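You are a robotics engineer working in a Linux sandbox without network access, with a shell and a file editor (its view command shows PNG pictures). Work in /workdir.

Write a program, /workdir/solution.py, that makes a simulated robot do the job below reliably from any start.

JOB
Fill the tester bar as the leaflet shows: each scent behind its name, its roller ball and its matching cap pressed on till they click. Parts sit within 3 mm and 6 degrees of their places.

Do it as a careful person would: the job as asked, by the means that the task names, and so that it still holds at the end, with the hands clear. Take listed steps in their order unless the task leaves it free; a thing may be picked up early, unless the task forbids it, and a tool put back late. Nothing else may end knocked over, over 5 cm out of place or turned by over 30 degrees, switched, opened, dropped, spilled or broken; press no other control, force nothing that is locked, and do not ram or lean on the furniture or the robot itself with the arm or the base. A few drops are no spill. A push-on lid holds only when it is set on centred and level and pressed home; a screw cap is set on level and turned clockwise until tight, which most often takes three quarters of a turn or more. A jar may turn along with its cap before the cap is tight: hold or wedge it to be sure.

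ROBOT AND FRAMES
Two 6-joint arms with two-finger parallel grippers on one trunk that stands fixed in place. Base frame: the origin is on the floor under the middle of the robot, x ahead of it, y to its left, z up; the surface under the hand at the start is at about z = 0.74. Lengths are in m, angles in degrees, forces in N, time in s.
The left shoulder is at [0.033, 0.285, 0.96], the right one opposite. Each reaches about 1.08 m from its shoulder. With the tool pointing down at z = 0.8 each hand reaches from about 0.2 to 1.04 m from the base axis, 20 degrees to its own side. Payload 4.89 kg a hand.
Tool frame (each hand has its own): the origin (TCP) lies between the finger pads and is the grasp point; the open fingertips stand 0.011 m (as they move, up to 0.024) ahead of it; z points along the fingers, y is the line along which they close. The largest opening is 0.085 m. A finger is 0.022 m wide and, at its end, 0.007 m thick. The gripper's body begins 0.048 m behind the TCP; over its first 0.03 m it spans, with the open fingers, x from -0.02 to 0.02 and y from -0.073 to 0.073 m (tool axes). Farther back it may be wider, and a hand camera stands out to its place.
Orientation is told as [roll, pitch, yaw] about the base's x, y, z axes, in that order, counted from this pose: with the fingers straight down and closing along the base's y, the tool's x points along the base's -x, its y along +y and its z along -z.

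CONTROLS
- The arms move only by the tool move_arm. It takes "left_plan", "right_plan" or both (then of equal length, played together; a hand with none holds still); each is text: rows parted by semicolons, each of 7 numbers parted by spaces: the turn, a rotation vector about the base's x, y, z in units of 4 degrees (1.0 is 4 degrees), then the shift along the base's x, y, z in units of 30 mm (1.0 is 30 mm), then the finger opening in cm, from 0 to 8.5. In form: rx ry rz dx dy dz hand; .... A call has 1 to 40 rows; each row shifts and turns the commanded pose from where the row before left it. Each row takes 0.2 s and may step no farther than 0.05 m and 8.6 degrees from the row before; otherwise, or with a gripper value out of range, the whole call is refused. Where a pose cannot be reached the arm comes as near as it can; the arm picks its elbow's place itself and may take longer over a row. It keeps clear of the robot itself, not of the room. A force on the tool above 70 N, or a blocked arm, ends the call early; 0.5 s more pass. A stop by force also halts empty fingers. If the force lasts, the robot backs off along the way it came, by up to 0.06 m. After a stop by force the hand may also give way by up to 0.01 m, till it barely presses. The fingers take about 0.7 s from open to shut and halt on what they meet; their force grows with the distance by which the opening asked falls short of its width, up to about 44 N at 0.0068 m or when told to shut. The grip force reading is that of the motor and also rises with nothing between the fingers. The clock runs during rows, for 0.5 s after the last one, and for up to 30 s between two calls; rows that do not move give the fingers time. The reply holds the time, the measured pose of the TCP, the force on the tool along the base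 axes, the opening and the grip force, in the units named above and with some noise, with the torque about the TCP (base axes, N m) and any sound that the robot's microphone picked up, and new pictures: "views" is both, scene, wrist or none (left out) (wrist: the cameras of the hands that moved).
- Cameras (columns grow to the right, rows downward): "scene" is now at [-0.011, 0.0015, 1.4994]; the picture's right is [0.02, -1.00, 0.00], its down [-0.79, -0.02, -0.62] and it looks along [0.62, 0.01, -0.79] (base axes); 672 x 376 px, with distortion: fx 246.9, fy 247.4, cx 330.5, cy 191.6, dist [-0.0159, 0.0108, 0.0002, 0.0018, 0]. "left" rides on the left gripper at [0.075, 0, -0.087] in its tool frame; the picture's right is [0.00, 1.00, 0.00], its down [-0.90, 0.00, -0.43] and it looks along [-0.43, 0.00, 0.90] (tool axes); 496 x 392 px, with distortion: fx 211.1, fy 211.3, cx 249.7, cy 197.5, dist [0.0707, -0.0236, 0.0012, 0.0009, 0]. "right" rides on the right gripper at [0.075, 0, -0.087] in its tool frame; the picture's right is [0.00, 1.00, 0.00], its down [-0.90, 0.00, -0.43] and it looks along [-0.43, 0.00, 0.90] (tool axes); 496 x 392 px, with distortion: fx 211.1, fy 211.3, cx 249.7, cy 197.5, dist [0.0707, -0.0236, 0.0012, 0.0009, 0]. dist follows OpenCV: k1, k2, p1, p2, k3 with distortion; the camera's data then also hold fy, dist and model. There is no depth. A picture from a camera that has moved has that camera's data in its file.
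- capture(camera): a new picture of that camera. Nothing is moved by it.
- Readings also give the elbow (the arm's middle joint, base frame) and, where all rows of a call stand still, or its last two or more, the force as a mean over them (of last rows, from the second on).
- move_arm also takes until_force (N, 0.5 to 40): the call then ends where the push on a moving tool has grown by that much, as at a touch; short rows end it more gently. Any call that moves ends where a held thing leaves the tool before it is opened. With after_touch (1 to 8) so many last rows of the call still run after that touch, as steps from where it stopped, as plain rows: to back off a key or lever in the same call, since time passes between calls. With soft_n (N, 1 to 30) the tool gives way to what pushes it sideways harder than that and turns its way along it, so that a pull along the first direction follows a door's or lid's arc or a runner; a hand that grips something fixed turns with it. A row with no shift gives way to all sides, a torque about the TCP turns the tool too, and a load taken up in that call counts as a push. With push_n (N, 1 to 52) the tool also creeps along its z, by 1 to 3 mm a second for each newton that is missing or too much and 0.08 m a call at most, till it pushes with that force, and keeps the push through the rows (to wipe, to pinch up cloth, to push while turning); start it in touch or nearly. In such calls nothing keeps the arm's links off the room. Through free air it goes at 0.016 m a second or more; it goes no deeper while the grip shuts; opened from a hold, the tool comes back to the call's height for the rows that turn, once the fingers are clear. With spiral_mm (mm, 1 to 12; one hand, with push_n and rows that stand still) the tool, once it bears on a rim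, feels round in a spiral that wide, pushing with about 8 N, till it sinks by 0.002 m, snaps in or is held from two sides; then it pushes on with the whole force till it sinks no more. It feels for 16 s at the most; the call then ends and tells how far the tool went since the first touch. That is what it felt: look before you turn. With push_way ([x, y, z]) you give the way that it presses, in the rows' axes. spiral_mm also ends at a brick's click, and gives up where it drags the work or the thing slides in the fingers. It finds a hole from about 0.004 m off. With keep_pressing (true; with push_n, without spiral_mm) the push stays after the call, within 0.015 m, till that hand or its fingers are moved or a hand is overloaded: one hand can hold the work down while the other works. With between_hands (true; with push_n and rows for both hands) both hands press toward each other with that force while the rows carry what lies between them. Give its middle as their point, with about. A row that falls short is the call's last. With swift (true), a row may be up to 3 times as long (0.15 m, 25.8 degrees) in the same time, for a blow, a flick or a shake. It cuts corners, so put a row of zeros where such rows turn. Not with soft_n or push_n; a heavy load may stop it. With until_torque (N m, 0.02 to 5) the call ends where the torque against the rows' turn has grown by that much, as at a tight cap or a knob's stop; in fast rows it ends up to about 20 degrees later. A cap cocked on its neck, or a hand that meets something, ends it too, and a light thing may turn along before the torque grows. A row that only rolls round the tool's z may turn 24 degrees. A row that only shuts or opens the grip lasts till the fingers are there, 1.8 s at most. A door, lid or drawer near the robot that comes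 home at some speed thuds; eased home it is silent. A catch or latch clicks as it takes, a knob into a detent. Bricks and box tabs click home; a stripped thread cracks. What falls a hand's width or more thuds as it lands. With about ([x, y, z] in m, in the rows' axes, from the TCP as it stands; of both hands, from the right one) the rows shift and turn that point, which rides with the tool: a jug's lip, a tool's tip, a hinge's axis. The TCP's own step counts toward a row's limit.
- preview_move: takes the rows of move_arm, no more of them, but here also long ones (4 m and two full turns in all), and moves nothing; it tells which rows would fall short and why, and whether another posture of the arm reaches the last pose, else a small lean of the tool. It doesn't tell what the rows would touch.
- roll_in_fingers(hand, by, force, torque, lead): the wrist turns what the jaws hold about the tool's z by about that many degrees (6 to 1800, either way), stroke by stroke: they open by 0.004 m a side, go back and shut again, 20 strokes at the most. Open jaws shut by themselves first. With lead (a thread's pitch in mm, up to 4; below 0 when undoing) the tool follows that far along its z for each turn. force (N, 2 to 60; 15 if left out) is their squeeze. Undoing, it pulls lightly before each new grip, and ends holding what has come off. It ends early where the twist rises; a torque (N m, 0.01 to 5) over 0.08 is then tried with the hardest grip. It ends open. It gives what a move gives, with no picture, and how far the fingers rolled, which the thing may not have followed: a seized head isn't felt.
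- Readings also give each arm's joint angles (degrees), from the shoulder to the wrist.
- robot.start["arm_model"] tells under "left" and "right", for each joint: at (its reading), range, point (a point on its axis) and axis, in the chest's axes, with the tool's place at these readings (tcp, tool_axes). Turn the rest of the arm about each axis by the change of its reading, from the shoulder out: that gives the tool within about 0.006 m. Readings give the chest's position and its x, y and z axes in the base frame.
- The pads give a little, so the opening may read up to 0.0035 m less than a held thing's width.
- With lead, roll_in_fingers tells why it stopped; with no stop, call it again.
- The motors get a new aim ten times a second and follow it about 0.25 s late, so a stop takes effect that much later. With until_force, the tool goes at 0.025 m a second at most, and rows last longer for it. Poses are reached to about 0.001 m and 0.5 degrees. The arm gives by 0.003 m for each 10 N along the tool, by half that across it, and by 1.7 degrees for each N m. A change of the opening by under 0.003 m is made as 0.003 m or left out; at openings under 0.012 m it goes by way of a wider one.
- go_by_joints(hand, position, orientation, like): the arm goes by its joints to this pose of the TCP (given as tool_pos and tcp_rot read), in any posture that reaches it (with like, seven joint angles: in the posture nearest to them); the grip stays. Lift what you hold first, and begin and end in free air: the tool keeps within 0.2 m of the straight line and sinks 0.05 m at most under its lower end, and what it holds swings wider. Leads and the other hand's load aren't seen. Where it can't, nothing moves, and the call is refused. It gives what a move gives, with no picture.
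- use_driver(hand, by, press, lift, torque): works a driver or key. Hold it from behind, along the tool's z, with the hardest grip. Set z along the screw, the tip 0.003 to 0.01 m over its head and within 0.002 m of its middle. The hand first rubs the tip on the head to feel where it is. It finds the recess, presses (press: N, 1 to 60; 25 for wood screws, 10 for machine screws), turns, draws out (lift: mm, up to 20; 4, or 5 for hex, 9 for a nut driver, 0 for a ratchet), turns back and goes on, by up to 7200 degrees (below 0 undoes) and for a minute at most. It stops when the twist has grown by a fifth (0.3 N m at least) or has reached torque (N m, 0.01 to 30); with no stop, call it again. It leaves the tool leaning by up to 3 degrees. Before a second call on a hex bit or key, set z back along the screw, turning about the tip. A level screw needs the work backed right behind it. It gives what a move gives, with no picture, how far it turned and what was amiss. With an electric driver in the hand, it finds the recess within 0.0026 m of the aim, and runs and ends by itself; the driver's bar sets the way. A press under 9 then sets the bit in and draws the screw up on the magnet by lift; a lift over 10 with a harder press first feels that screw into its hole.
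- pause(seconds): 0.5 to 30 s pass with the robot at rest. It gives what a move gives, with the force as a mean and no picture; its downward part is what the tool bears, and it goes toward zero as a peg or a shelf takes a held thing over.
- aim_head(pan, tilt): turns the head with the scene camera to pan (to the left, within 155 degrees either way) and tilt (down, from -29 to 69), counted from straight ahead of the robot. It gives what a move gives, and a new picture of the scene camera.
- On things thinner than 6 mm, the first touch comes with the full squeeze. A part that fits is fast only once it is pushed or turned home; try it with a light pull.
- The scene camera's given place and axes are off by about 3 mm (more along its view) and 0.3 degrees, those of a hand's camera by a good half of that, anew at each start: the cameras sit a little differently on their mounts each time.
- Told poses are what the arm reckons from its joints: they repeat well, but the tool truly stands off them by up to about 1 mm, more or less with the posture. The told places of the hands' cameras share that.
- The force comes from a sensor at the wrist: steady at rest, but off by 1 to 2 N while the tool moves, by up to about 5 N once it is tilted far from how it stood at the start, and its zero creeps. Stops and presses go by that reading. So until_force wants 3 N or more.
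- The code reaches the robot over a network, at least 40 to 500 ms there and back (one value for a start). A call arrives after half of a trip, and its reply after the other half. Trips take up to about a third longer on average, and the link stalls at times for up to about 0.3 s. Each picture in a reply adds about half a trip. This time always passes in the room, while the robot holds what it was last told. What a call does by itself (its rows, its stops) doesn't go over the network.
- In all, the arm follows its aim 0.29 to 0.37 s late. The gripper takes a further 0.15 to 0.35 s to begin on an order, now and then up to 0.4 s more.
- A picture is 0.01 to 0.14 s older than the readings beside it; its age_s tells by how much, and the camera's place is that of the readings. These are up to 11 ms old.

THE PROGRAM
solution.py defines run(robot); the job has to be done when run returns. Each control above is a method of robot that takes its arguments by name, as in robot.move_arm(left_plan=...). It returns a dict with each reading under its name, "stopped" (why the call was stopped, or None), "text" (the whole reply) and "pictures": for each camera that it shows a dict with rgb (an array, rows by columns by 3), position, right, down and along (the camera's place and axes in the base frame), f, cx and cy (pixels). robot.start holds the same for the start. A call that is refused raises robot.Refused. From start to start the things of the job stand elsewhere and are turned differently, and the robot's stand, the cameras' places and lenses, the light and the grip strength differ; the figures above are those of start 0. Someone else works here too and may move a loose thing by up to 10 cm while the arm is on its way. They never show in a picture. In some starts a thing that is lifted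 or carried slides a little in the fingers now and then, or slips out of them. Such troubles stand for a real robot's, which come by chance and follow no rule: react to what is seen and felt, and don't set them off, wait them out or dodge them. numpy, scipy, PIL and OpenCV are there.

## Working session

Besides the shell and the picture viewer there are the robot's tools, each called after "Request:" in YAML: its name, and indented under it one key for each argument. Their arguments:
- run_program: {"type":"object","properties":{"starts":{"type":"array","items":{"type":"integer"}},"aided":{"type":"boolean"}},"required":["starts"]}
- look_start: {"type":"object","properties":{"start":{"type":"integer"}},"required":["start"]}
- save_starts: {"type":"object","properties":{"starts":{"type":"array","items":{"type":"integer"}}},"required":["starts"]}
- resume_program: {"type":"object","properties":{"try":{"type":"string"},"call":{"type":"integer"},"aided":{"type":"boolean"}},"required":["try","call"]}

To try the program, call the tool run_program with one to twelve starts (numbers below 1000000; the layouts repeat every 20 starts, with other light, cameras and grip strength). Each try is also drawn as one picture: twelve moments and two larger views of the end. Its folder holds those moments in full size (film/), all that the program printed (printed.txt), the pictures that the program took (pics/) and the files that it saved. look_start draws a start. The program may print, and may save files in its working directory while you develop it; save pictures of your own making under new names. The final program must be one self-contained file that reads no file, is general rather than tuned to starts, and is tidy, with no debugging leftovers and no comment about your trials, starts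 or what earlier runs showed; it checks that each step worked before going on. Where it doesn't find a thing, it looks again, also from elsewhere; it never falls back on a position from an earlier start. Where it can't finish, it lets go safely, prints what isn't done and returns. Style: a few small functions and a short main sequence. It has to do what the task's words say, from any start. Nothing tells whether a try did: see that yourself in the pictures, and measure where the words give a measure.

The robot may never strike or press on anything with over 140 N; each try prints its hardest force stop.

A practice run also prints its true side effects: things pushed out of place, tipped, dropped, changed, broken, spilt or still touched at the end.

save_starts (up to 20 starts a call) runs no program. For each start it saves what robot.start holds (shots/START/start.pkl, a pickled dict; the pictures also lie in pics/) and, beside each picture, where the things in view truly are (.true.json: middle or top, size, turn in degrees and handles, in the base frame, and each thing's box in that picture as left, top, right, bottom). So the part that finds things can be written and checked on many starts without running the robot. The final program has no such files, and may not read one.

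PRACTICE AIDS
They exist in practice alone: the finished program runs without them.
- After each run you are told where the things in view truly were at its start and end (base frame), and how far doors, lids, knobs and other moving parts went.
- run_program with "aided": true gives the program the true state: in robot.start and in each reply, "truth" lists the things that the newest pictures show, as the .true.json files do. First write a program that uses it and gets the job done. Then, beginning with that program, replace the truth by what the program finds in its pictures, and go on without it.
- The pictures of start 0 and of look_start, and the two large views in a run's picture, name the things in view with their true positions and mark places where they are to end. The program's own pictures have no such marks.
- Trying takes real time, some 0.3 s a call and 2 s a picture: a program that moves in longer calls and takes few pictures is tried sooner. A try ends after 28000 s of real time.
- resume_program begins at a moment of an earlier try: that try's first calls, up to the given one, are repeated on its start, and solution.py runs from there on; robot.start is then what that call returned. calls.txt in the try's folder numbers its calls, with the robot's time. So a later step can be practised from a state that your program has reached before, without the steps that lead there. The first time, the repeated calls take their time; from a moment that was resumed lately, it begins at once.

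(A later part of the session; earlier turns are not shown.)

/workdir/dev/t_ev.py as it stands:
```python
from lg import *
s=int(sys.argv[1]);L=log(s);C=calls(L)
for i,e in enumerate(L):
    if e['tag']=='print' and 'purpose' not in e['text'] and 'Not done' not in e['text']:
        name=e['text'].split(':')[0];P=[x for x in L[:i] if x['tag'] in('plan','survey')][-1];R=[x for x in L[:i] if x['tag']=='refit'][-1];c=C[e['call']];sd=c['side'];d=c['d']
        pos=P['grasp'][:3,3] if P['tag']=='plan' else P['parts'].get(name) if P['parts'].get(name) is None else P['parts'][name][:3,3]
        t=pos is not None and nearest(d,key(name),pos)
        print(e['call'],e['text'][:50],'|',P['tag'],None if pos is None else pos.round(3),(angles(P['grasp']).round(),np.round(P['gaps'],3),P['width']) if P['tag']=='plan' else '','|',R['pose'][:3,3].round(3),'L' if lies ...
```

Request:
run_program:
  starts: [75,79,86,87,91,96,98]
  aided: true

```text
start 75: the program ran to its end; ended at 2098 s after 1283 calls; force stops 0; side effects: none; picture: runs/014_start75/film.png
truly, at the start (base frame, m): tester bar middle [0.65, -0.065, 0.757], turned -90.0 degrees; peony tester bottle middle [0.76, 0.122, 0.773], turned 117.0 degrees; rose tester bottle middle [0.552, 0.193, 0.773], turned -24.0 degrees; fern tester bottle middle [0.54, 0.006, 0.773], turned 88.0 degrees; lilac tester bottle middle [0.784, 0.236, 0.773], turned -42.0 degrees; honey tester bottle middle [0.559, 0.099, 0.773], turned -165.0 degrees; blotter cup middle [0.535, -0.071, 0.784], turned 62.0 degrees; header card middle [0.821, 0.113, 0.809], turned -85.0 degrees; roller ball middle [0.631, -0.284, 0.757], turned -78.0 degrees; tester cap middle [0.745, -0.172, 0.756], turned -85.0 degrees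; roller ball middle [0.641, -0.331, 0.757], turned -78.0 degrees; tester cap middle [0.735, -0.051, 0.756], turned -99.0 degrees; roller ball middle [0.586, -0.294, 0.757], turned -78.0 degrees; tester cap middle [0.754, 0.058, 0.756], turned -94.0 degrees; roller ball middle [0.596, -0.341, 0.757], turned -78.0 degrees; tester cap middle [0.71, -0.256, 0.751], turned -10.0 degrees
truly, at the end (base frame, m): tester bar middle [0.65, -0.065, 0.757], turned -90.0 degrees; peony tester bottle middle [0.646, 0.067, 0.783], turned 117.0 degrees; rose tester bottle middle [0.646, 0.023, 0.783], turned 51.0 degrees; fern tester bottle middle [0.646, -0.022, 0.783], turned 102.0 degrees; lilac tester bottle middle [0.646, -0.065, 0.783], turned 108.0 degrees; lagoon tester bottle middle [0.646, -0.109, 0.783], turned -85.0 degrees; honey tester bottle middle [0.598, 0.11, 0.75], turned -67.0 degrees; blotter cup middle [0.651, -0.199, 0.795], turned 25.0 degrees; header card middle [0.686, -0.043, 0.815], turned -90.0 degrees; tester cap middle [0.646, 0.067, 0.822], turned -10.0 degrees; tester cap middle [0.646, 0.023, 0.822], turned -24.0 degrees; tester cap middle [0.646, -0.022, 0.822], turned -4.0 degrees; roller ball middle [0.588, -0.352, 0.761], turned -31.0 degrees; tester cap middle [0.646, -0.065, 0.822], turned -79.0 degrees; tester cap middle [0.646, -0.109, 0.822], turned -16.0 degrees; rose box middle [0.665, 0.575, 0.777], turned -90.0 degrees
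204 honey bottle: let go on purpose
287 honey bottle: the fingers met something
369 honey bottle: the fingers met something
453 honey bottle: the fingers met something
538 honey bottle: the fingers met something
611 honey bottle: it is not where it was
692 peony roller ball: let go on purpose
865 lagoon roller ball: let go on purpose
1168 blotter cup: let go on purpose
1283 Not done: honey bottle, honey roller ball, honey cap

start 79: the program ran to its end; ended at 2143 s after 1332 calls; force stops 0; side effects: none; picture: runs/014_start79/film.png
truly, at the start (base frame, m): tester bar middle [0.618, -0.03, 0.757], turned -88.0 degrees; peony tester bottle middle [0.388, 0.227, 0.773], turned 34.0 degrees; rose tester bottle middle [0.71, 0.192, 0.773], turned 99.0 degrees; fern tester bottle middle [0.502, -0.02, 0.773], turned 98.0 degrees; lilac tester bottle middle [0.616, 0.167, 0.773], turned 78.0 degrees; lagoon tester bottle middle [0.494, 0.032, 0.773], turned 6.0 degrees; honey tester bottle middle [0.857, 0.183, 0.773], turned -28.0 degrees; blotter cup middle [0.76, -0.01, 0.784], turned -33.0 degrees; header card middle [0.766, 0.199, 0.809], turned -84.0 degrees; roller ball middle [0.71, -0.246, 0.757], turned -78.0 degrees; tester cap middle [0.735, -0.096, 0.756], turned -90.0 degrees; roller ball middle [0.72, -0.293, 0.757], turned -78.0 degrees; tester cap middle [0.699, 0.015, 0.756], turned -88.0 degrees; roller ball middle [0.665, -0.256, 0.757], turned -78.0 degrees; tester cap middle [0.7, 0.141, 0.756], turned -90.0 degrees; roller ball middle [0.675, -0.303, 0.757], turned -78.0 degrees
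truly, at the end (base frame, m): tester bar middle [0.618, -0.03, 0.757], turned -88.0 degrees; peony tester bottle middle [0.61, 0.102, 0.783], turned 36.0 degrees; rose tester bottle middle [0.612, 0.058, 0.783], turned 26.0 degrees; fern tester bottle middle [0.613, 0.014, 0.783], turned 69.0 degrees; lilac tester bottle middle [0.615, -0.031, 0.783], turned -55.0 degrees; lagoon tester bottle middle [0.616, -0.075, 0.783], turned -67.0 degrees; honey tester bottle middle [0.806, 0.138, 0.75], turned 5.0 degrees; blotter cup middle [0.624, -0.165, 0.795], turned -78.0 degrees; header card middle [0.653, -0.008, 0.815], turned -88.0 degrees; tester cap middle [0.61, 0.102, 0.822], turned -102.0 degrees; tester cap middle [0.612, 0.058, 0.822], turned -162.0 degrees; tester cap middle [0.613, 0.014, 0.822], turned 17.0 degrees; tester cap middle [0.615, -0.031, 0.822], turned 80.0 degrees; tester cap middle [0.616, -0.075, 0.822], turned 170.0 degrees; roller ball middle [0.323, -0.106, 0.747], turned -106.0 degrees; rose box middle [0.615, 0.625, 0.777], turned -90.0 degrees
198 honey bottle: let go on purpose
268 honey bottle: no hand can get at it
337 honey bottle: no hand can get at it
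408 honey bottle: no hand can get at it
483 honey bottle: it is not where it was
560 honey bottle: it is not where it was
644 peony roller ball: let go on purpose
816 lagoon roller ball: let go on purpose
950 lagoon roller ball: the fingers did not get it
1220 blotter cup: let go on purpose
1332 Not done: honey bottle, honey roller ball, honey cap, blotter cup

start 86: the program ran to its end; ended at 1842 s after 1092 calls; force stops 0; side effects: none; picture: runs/014_start86/film.png
truly, at the start (base frame, m): tester bar middle [0.603, -0.032, 0.757], turned -89.0 degrees; peony tester bottle middle [0.502, 0.173, 0.773], turned 122.0 degrees; rose tester bottle middle [0.45, -0.016, 0.773], turned -114.0 degrees; fern tester bottle middle [0.725, 0.267, 0.773], turned 60.0 degrees; lilac tester bottle middle [0.914, 0.118, 0.773], turned -109.0 degrees; lagoon tester bottle middle [0.654, 0.217, 0.777], turned -96.0 degrees; honey tester bottle middle [0.585, 0.167, 0.773], turned -139.0 degrees; blotter cup middle [0.411, -0.114, 0.784], turned 81.0 degrees; header card middle [0.781, 0.195, 0.809], turned -91.0 degrees; roller ball middle [0.639, -0.295, 0.757], turned -100.0 degrees; tester cap middle [0.74, -0.119, 0.756], turned -105.0 degrees; roller ball middle [0.63, -0.342, 0.757], turned -100.0 degrees; tester cap middle [0.708, 0.017, 0.751], turned -114.0 degrees; roller ball middle [0.594, -0.287, 0.757], turned -100.0 degrees; tester cap middle [0.709, 0.142, 0.751], turned -58.0 degrees; roller ball middle [0.585, -0.334, 0.757], turned -100.0 degrees
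truly, at the end (base frame, m): tester bar middle [0.604, -0.032, 0.757], turned -90.0 degrees; peony tester bottle middle [0.599, 0.1, 0.783], turned 122.0 degrees; rose tester bottle middle [0.599, 0.056, 0.783], turned 170.0 degrees; fern tester bottle middle [0.6, 0.012, 0.783], turned -14.0 degrees; lilac tester bottle middle [0.6, -0.032, 0.783], turned 41.0 degrees; lagoon tester bottle middle [0.6, -0.076, 0.783], turned -20.0 degrees; honey tester bottle middle [0.6, -0.12, 0.783], turned -173.0 degrees; blotter cup middle [0.607, -0.166, 0.795], turned 1.0 degrees; header card middle [0.64, -0.01, 0.815], turned -90.0 degrees; tester cap middle [0.599, 0.1, 0.822], turned 177.0 degrees; tester cap middle [0.599, 0.056, 0.822], turned 94.0 degrees; tester cap middle [0.6, 0.012, 0.822], turned 103.0 degrees; tester cap middle [0.6, -0.032, 0.822], turned 166.0 degrees; tester cap middle [0.6, -0.076, 0.822], turned -164.0 degrees; tester cap middle [0.6, -0.12, 0.822], turned -176.0 degrees; rose box middle [0.615, 0.625, 0.777], turned -90.0 degrees
224 honey bottle: let go on purpose
326 peony roller ball: let go on purpose
469 lilac roller ball: let go on purpose
644 peony cap: it is not where it was
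971 blotter cup: let go on purpose
1092 The tester bar is filled.

start 87: the program ran to its end; ended at 2295 s after 1350 calls; force stops 0; side effects: none; picture: runs/014_start87/film.png
truly, at the start (base frame, m): tester bar middle [0.6, -0.065, 0.757], turned -90.0 degrees; peony tester bottle middle [0.74, -0.038, 0.773], turned -117.0 degrees; rose tester bottle middle [0.475, -0.006, 0.773], turned 165.0 degrees; fern tester bottle middle [0.437, -0.087, 0.773], turned -159.0 degrees; lilac tester bottle middle [0.852, 0.132, 0.773], turned 18.0 degrees; lagoon tester bottle middle [0.736, 0.016, 0.773], turned -163.0 degrees; honey tester bottle middle [0.431, 0.21, 0.773], turned 6.0 degrees; blotter cup middle [0.776, -0.3, 0.784], turned 27.0 degrees; header card middle [0.761, 0.142, 0.809], turned -87.0 degrees; roller ball middle [0.675, -0.295, 0.757], turned -65.0 degrees; tester cap middle [0.754, -0.132, 0.751], turned -9.0 degrees; roller ball middle [0.695, -0.339, 0.757], turned -65.0 degrees; tester cap middle [0.7, -0.051, 0.756], turned -95.0 degrees; roller ball middle [0.633, -0.315, 0.757], turned -65.0 degrees; tester cap middle [0.679, 0.063, 0.756], turned -81.0 degrees; roller ball middle [0.653, -0.358, 0.757], turned -65.0 degrees
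truly, at the end (base frame, m): tester bar middle [0.6, -0.065, 0.757], turned -90.0 degrees; peony tester bottle middle [0.597, 0.067, 0.783], turned -72.0 degrees; rose tester bottle middle [0.597, 0.023, 0.783], turned 90.0 degrees; fern tester bottle middle [0.434, -0.134, 0.75], turned 176.0 degrees; lilac tester bottle middle [0.597, -0.065, 0.783], turned 79.0 degrees; lagoon tester bottle middle [0.596, -0.108, 0.783], turned -102.0 degrees; honey tester bottle middle [0.596, -0.152, 0.783], turned 81.0 degrees; blotter cup middle [0.602, -0.199, 0.795], turned -133.0 degrees; header card middle [0.636, -0.043, 0.815], turned -90.0 degrees; tester cap middle [0.597, 0.067, 0.822], turned -93.0 degrees; tester cap middle [0.597, 0.023, 0.822], turned 10.0 degrees; tester cap middle [0.679, 0.063, 0.756], turned -81.0 degrees; tester cap middle [0.597, -0.065, 0.822], turned 35.0 degrees; roller ball middle [0.591, -0.335, 0.757], turned -61.0 degrees; tester cap middle [0.596, -0.108, 0.822], turned -21.0 degrees; tester cap middle [0.596, -0.152, 0.822], turned -92.0 degrees
147 fern bottle: let go on purpose
286 fern bottle: the fingers did not get it
368 fern bottle: it is not where it was
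449 fern bottle: the fingers did not get it
525 fern bottle: it is not where it was
606 fern bottle: the fingers did not get it
691 peony roller ball: let go on purpose
840 honey roller ball: let go on purpose
1197 blotter cup: let go on purpose
1350 Not done: fern bottle, fern roller ball, fern cap

start 91: the program ran to its end; ended at 1418 s after 932 calls; force stops 0; side effects: none; picture: runs/014_start91/film.png
truly, at the start (base frame, m): tester bar middle [0.601, -0.178, 0.757], turned -91.0 degrees; peony tester bottle middle [0.883, 0.024, 0.773], turned -72.0 degrees; rose tester bottle middle [0.76, -0.148, 0.773], turned -169.0 degrees; fern tester bottle middle [0.432, -0.116, 0.773], turned -105.0 degrees; lilac tester bottle middle [0.749, -0.101, 0.773], turned -94.0 degrees; lagoon tester bottle middle [0.763, -0.248, 0.773], turned -79.0 degrees; honey tester bottle middle [0.493, -0.104, 0.773], turned -90.0 degrees; blotter cup middle [0.452, -0.348, 0.784], turned -174.0 degrees; header card middle [0.761, 0.032, 0.809], turned -87.0 degrees; roller ball middle [0.697, -0.418, 0.757], turned -87.0 degrees; tester cap middle [0.686, -0.252, 0.756], turned -95.0 degrees; roller ball middle [0.699, -0.466, 0.757], turned -87.0 degrees; tester cap middle [0.685, -0.143, 0.756], turned -85.0 degrees; roller ball middle [0.651, -0.42, 0.757], turned -87.0 degrees; tester cap middle [0.7, 0.005, 0.756], turned -92.0 degrees; roller ball middle [0.653, -0.468, 0.757], turned -87.0 degrees
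truly, at the end (base frame, m): tester bar middle [0.601, -0.178, 0.757], turned -91.0 degrees; peony tester bottle middle [0.6, -0.045, 0.783], turned -12.0 degrees; rose tester bottle middle [0.599, -0.089, 0.783], turned -49.0 degrees; fern tester bottle middle [0.598, -0.133, 0.783], turned -31.0 degrees; lilac tester bottle middle [0.597, -0.177, 0.783], turned -49.0 degrees; lagoon tester bottle middle [0.597, -0.222, 0.783], turned -4.0 degrees; honey tester bottle middle [0.597, -0.266, 0.783], turned -15.0 degrees; blotter cup middle [0.602, -0.311, 0.795], turned 121.0 degrees; header card middle [0.64, -0.157, 0.815], turned -91.0 degrees; tester cap middle [0.6, -0.045, 0.822], turned -22.0 degrees; tester cap middle [0.599, -0.089, 0.822], turned 20.0 degrees; tester cap middle [0.598, -0.133, 0.822], turned 12.0 degrees; tester cap middle [0.597, -0.177, 0.822], turned -32.0 degrees; tester cap middle [0.597, -0.222, 0.822], turned -77.0 degrees; tester cap middle [0.597, -0.266, 0.822], turned -41.0 degrees; rose box middle [0.615, 0.475, 0.777], turned -90.0 degrees
191 honey bottle: let go on purpose
294 peony roller ball: let go on purpose
486 honey roller ball: let go on purpose
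810 blotter cup: let go on purpose
932 The tester bar is filled.

start 96: the program ran to its end; ended at 2022 s after 1071 calls; force stops 0; side effects: none; picture: runs/014_start96/film.png
truly, at the start (base frame, m): tester bar middle [0.588, 0.021, 0.757], turned -89.0 degrees; peony tester bottle middle [0.502, 0.016, 0.773], turned -81.0 degrees; rose tester bottle middle [0.669, 0.154, 0.773], turned 141.0 degrees; fern tester bottle middle [0.473, 0.191, 0.773], turned -2.0 degrees; lilac tester bottle middle [0.823, 0.292, 0.773], turned 70.0 degrees; lagoon tester bottle middle [0.741, -0.031, 0.773], turned 34.0 degrees; honey tester bottle middle [0.471, 0.145, 0.773], turned 133.0 degrees; blotter cup middle [0.755, -0.126, 0.784], turned -56.0 degrees; header card middle [0.747, 0.258, 0.809], turned -93.0 degrees; roller ball middle [0.73, -0.229, 0.757], turned -104.0 degrees; tester cap middle [0.672, -0.04, 0.756], turned -62.0 degrees; roller ball middle [0.718, -0.276, 0.757], turned -104.0 degrees; tester cap middle [0.75, 0.054, 0.756], turned -98.0 degrees; roller ball middle [0.685, -0.218, 0.757], turned -104.0 degrees; tester cap middle [0.757, 0.126, 0.751], turned 31.0 degrees; roller ball middle [0.674, -0.264, 0.757], turned -104.0 degrees
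truly, at the end (base frame, m): tester bar middle [0.588, 0.021, 0.757], turned -89.0 degrees; peony tester bottle middle [0.583, 0.153, 0.783], turned -43.0 degrees; rose tester bottle middle [0.584, 0.109, 0.783], turned 126.0 degrees; fern tester bottle middle [0.584, 0.065, 0.783], turned -151.0 degrees; lilac tester bottle middle [0.584, 0.021, 0.783], turned -5.0 degrees; lagoon tester bottle middle [0.585, -0.023, 0.783], turned -39.0 degrees; honey tester bottle middle [0.585, -0.067, 0.783], turned 59.0 degrees; blotter cup middle [0.592, -0.113, 0.795], turned -152.0 degrees; header card middle [0.624, 0.043, 0.815], turned -89.0 degrees; tester cap middle [0.583, 0.153, 0.822], turned -137.0 degrees; tester cap middle [0.584, 0.109, 0.822], turned 171.0 degrees; tester cap middle [0.584, 0.065, 0.822], turned 117.0 degrees; tester cap middle [0.584, 0.021, 0.822], turned 78.0 degrees; tester cap middle [0.585, -0.023, 0.822], turned -153.0 degrees; tester cap middle [0.585, -0.067, 0.822], turned 95.0 degrees; clear cover middle [0.635, 0.447, 0.777], turned 0.0 degrees
104 peony bottle: let go on purpose
341 peony roller ball: let go on purpose
498 lagoon roller ball: let go on purpose
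954 blotter cup: let go on purpose
1071 The tester bar is filled.

start 98: the program ran to its end; ended at 4056 s after 2804 calls; force stops 0; side effects: none; picture: runs/014_start98/film.png
truly, at the start (base frame, m): tester bar middle [0.594, -0.111, 0.757], turned -85.0 degrees; peony tester bottle middle [0.781, -0.058, 0.773], turned 46.0 degrees; rose tester bottle middle [0.446, 0.152, 0.773], turned 175.0 degrees; fern tester bottle middle [0.494, -0.138, 0.773], turned -126.0 degrees; lilac tester bottle middle [0.406, 0.063, 0.773], turned 130.0 degrees; honey tester bottle middle [0.897, 0.045, 0.773], turned 83.0 degrees; blotter cup middle [0.489, -0.339, 0.784], turned -96.0 degrees; header card middle [0.762, 0.085, 0.809], turned -90.0 degrees; roller ball middle [0.723, -0.353, 0.757], turned -86.0 degrees; tester cap middle [0.716, -0.188, 0.751], turned -45.0 degrees; roller ball middle [0.725, -0.401, 0.757], turned -86.0 degrees; tester cap middle [0.742, -0.106, 0.756], turned -104.0 degrees; roller ball middle [0.677, -0.356, 0.757], turned -86.0 degrees; tester cap middle [0.707, 0.02, 0.751], turned 30.0 degrees; roller ball middle [0.68, -0.403, 0.757], turned -86.0 degrees; tester cap middle [0.705, -0.277, 0.751], turned -90.0 degrees
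truly, at the end (base frame, m): tester bar middle [0.594, -0.11, 0.757], turned -85.0 degrees; peony tester bottle middle [0.58, 0.021, 0.783], turned 65.0 degrees; rose tester bottle middle [0.584, -0.023, 0.783], turned 105.0 degrees; fern tester bottle middle [0.586, -0.067, 0.783], turned 167.0 degrees; lilac tester bottle middle [0.591, -0.111, 0.783], turned 59.0 degrees; lagoon tester bottle middle [0.594, -0.155, 0.783], turned 78.0 degrees; honey tester bottle middle [0.598, -0.199, 0.783], turned -81.0 degrees; blotter cup middle [0.607, -0.244, 0.795], turned -164.0 degrees; header card middle [0.627, -0.085, 0.815], turned -85.0 degrees; roller ball middle [0.591, -0.111, 0.82], turned -156.0 degrees; tester cap middle [0.58, 0.021, 0.822], turned 110.0 degrees; tester cap middle [0.584, -0.023, 0.822], turned -159.0 degrees; roller ball middle [0.602, -0.182, 0.78], turned -125.0 degrees; tester cap middle [0.586, -0.067, 0.822], turned -178.0 degrees; tester cap middle [0.533, 0.095, 0.756], turned 16.0 degrees; tester cap middle [0.594, -0.155, 0.822], turned 148.0 degrees
198 honey bottle: let go on purpose
282 honey bottle: it is not where it was
354 honey bottle: no hand can get at it
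429 honey bottle: no hand can get at it
568 peony roller ball: let go on purpose
707 lagoon roller ball: stopped in row 3 (right hand): the held thing left the tool; the commanded pose is now the measured one
784 honey roller ball: it is not to be seen
925 honey roller ball: it did not click
1032 peony roller ball: the fingers did not get it
1107 honey roller ball: it is not to be seen
1182 peony roller ball: no hand can get at it
1255 honey roller ball: it is not to be seen
1455 honey roller ball: it is not to be seen
1524 honey roller ball: it is not to be seen
1691 peony cap: stopped in row 5 (right hand): the held thing left the tool; the commanded pose is now the measured one
1806 fern cap: stopped in row 5 (left hand): the held thing left the tool; the commanded pose is now the measured one
1915 lilac cap: stopped in row 5 (right hand): the held thing left the tool; the commanded pose is now the measured one
2077 lilac cap: it did not go in
2278 lilac cap: it did not go in
2362 lilac cap: no hand can get at it
2499 lilac cap: it did not go in
2588 lilac cap: it is not where it was
2681 blotter cup: let go on purpose
2804 Not done: lilac cap, honey roller ball, honey cap
```

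```bash
cd /workdir/dev; for s in 87 75 79 98; do echo == $s; python3 t_ev.py $s | grep -v "not to be seen" | sed 's/array//g' | cut -c1-240 | head -14; done
```

```text
== 87
286 fern bottle: the fingers did not get it | plan [0.68  0.064 0.806] (([0., 0., 0.]), ([0.025, 0.022]), 0.02) | [0.68  0.064 0.744] S 2 | tcp [0.6799, 0.0635, 0.8094] | true ([0.434, -0.134, 0.75], 90)
368 fern bottle: it is not where it was | plan [0.68  0.064 0.806] (([0., 0., 0.]), ([0.025, 0.022]), 0.02) | [0.679 0.07  0.738] S 2 | tcp None | true ([0.434, -0.134, 0.75], 90)
449 fern bottle: the fingers did not get it | plan [0.68  0.063 0.806] (([0., 0., 0.]), ([0.024, 0.022]), 0.02) | [0.68  0.064 0.744] S 2 | tcp [0.6792, 0.0635, 0.8083] | true ([0.434, -0.134, 0.75], 90)
525 fern bottle: it is not where it was | plan [0.67  0.053 0.804] (([0., 0., 0.]), ([0.034, 0.022]), 0.02) | [0.678 0.057 0.739] S 1 | tcp None | true ([0.434, -0.134, 0.75], 90)
606 fern bottle: the fingers did not get it | plan [0.68  0.064 0.806] (([0., 0., 0.]), ([0.025, 0.022]), 0.02) | [0.68  0.064 0.744] S 2 | tcp [0.6798, 0.0636, 0.8086] | true ([0.434, -0.134, 0.75], 90)
== 75
287 honey bottle: the fingers met something | plan [0.587 0.105 0.768] (([ -0., -30.,  23.]), ([-0.   ,  0.107]), 0.02) | [0.569 0.098 0.751] L 2 | tcp [0.5879, 0.1064, 0.7971] | true ([0.598, 0.11, 0.75], 90)
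369 honey bottle: the fingers met something | plan [0.587 0.106 0.768] (([ -0., -30.,  23.]), ([0.001, 0.107]), 0.02) | [0.567 0.098 0.751] L 2 | tcp [0.5853, 0.1062, 0.7953] | true ([0.598, 0.11, 0.75], 90)
453 honey bottle: the fingers met something | plan [0.587 0.106 0.768] (([  0., -30.,  24.]), ([0.001, 0.105]), 0.02) | [0.57  0.098 0.75 ] L 2 | tcp [0.5877, 0.1058, 0.7972] | true ([0.598, 0.11, 0.75], 90)
538 honey bottle: the fingers met something | plan [0.587 0.106 0.768] (([  0., -30.,  23.]), ([-0.002,  0.106]), 0.02) | [0.567 0.098 0.751] L 2 | tcp [0.5854, 0.1062, 0.7954] | true ([0.598, 0.11, 0.75], 90)
611 honey bottle: it is not where it was | plan [0.584 0.107 0.804] (([0., 0., 0.]), ([0.033, 0.022]), 0.02) | [0.584 0.107 0.739] S 1 | tcp None | true ([0.598, 0.11, 0.75], 90)
== 79
268 honey bottle: no hand can get at it | survey [0.809 0.115 0.751]  | [0.856 0.183 0.74 ] S 2 | tcp None | true None
337 honey bottle: no hand can get at it | survey [0.809 0.116 0.751]  | [0.856 0.183 0.74 ] S 2 | tcp None | true None
408 honey bottle: no hand can get at it | survey [0.808 0.116 0.751]  | [0.856 0.183 0.74 ] S 2 | tcp None | true None
483 honey bottle: it is not where it was | plan [0.802 0.126 0.805] (([0., 0., 0.]), ([0.012, 0.022]), 0.02) | [0.807 0.124 0.74 ] S 1 | tcp None | true ([0.806, 0.138, 0.75], 90)
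560 honey bottle: it is not where it was | plan [0.802 0.156 0.805] (([0., 0., 0.]), ([0.012, 0.022]), 0.02) | [0.804 0.159 0.739] S 2 | tcp None | true None
950 lagoon roller ball: the fingers did not get it | plan [0.38  0.018 0.765] (([-0., 50., 91.]), ([0.121, 0.179]), 0.013) | [ 0.378 -0.011  0.747] L 2 | tcp [0.3805, 0.0168, 0.7646] | true ([0.611, 0.057, 0.82], 0)
== 98
282 honey bottle: it is not where it was | plan [0.882 0.008 0.768] (([   0.,   15., -110.]), ([0.012, 0.1  ]), 0.02) | [ 0.874 -0.014  0.751] L 2 | tcp None | true ([0.816, -0.068, 0.75], 90)
354 honey bottle: no hand can get at it | survey [ 0.801 -0.082  0.751]  | [ 0.874 -0.014  0.751] L 2 | tcp None | true ([0.816, -0.068, 0.75], 90)
429 honey bottle: no hand can get at it | survey [ 0.8   -0.083  0.751]  | [ 0.874 -0.014  0.751] L 2 | tcp None | true ([0.816, -0.068, 0.75], 90)
707 lagoon roller ball: stopped in row 3 (right hand): | plan [ 0.68  -0.404  0.779] (([  0.,   0., -60.]), ([0.02 , 0.025]), 0.013) | [ 0.679 -0.403  0.746] S 2 | tcp [0.6785, -0.404, 0.8642] | true ([0.678, -0.404, 0.757], 2)
925 honey roller ball: it did not click | plan [ 0.684 -0.356  0.782] (([ 0., 24.,  0.]), ([-0.002,  0.025]), 0.013) | [ 0.675 -0.356  0.746] S 2 | tcp [0.5976, -0.1971, 0.8395] | true ([0.602, -0.182, 0.781], 90)
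1032 peony roller ball: the fingers did not get it | plan [0.379 0.016 0.765] (([ 0., 50., 96.]), ([0.099, 0.148]), 0.013) | [ 0.38  -0.01   0.747] L 2 | tcp [0.3814, 0.0177, 0.7649] | true ([0.591, -0.111, 0.82], 0)
1182 peony roller ball: no hand can get at it | survey [0.786 0.223 0.747]  | [ 0.38  -0.01   0.747] L 2 | tcp None | true ([0.583, -0.023, 0.82], 0)
1691 peony cap: stopped in row 5 (right hand): the held | plan [0.382 0.018 0.766] (([ 0., 50., 91.]), ([0.09 , 0.143]), 0.0216) | [ 0.383 -0.016  0.751] L 2 | tcp [0.3654, -0.0001, 0.8026] | true ([0.379, -0.002, 0.756], 0)
1806 fern cap: stopped in row 5 (left hand): the held t | plan [ 0.459 -0.097  0.766] (([ -0.,  50., -88.]), ([0.025, 0.03 ]), 0.0216) | [ 0.458 -0.064  0.751] L 2 | tcp [0.4452, -0.0798, 0.8031] | true ([0.497, -0.098, 0.751], 91)
1915 lilac cap: stopped in row 5 (right hand): the held | plan [0.448 0.106 0.766] (([-0., 50., 93.]), ([0.036, 0.032]), 0.0216) | [0.448 0.073 0.751] L 2 | tcp [0.4366, 0.0904, 0.8032] | true ([0.523, 0.096, 0.76], 159)
2077 lilac cap: it did not go in | plan [0.537 0.095 0.78 ] (([ 0.,  0., 30.]), ([0.008, 0.021]), 0.0216) | [0.537 0.094 0.741] S 2 | tcp [0.5918, -0.1115, 0.8782] | true ([0.58, 0.021, 0.822], 0)
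2278 lilac cap: it did not go in | plan [0.534 0.095 0.779] (([0., 0., 0.]), ([0.012, 0.022]), 0.0216) | [0.533 0.094 0.74 ] S 2 | tcp [0.5916, -0.1123, 0.8785] | true ([0.58, 0.021, 0.822], 0)
2362 lilac cap: no hand can get at it | survey [0.809 0.242 0.752]  | [0.533 0.094 0.74 ] S 2 | tcp None | true None
2499 lilac cap: it did not go in | plan [0.534 0.095 0.779] (([ 0.,  0., 30.]), ([0.009, 0.022]), 0.0216) | [0.533 0.094 0.74 ] S 2 | tcp [0.5914, -0.1114, 0.8773] | true ([0.58, 0.021, 0.822], 0)
```

```bash
cd /workdir/dev; ls; wc -l p1.py p2.py p3.py p4.py; cat build.sh; ls /workdir; ls /workdir/tries 2>/dev/null | tail
```

```text
a.png
anom.py
b.png
build.sh
c.png
col1.py
crop.py
data.py
e1.py
e2.py
e3.py
e4.py
e5.py
e6.py
e7.py
e8.py
e9.py
ed.py
geo.py
hook.py
lg.py
lib0.py
m0.png
m1.png
m2.png
m3.png
m4.png
mont.py
mounts.pkl
p1.py
p1_v2.py
p2.py
p2_old.py
p2_v2.py
p3.py
p3_old.py
p4.py
p4_old.py
p4_v2.py
sol.py
st1.py
st2.py
t_a.py
t_b.py
t_cal.py
t_cand.py
t_cand2.py
t_card.py
t_cl.py
t_cl2.py
t_cup.py
t_dir.py
t_dir2.py
t_dir3.py
t_drop.py
t_end.py
t_ev.py
t_feat.py
t_free.py
t_hov.py
t_hue.py
t_lie.py
t_list.py
t_loc.py
t_loc2.py
t_mem.py
t_near.py
t_near2.py
t_par.py
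t_plan.py
t_rc.py
t_rc2.py
t_reach.py
t_rep.py
t_white.py
t_white2.py
t_z.py
tile.py
top.py
truth.py
up.py
v_core.py
v_parts.py
zoom.py
  285 p1.py
  224 p2.py
  132 p3.py
  397 p4.py
 1038 total
#!/bin/bash
cd /workdir/dev
cat p1.py p2.py p3.py p4.py > sol.py
if [ "$1" = final ]; then cp sol.py ../solution.py; else cat sol.py ${1:-hook.py} > ../solution.py; fi
python3 -c "import sol" && wc -l sol.py
dev
pics
runs
shots
solution.py
start0
```

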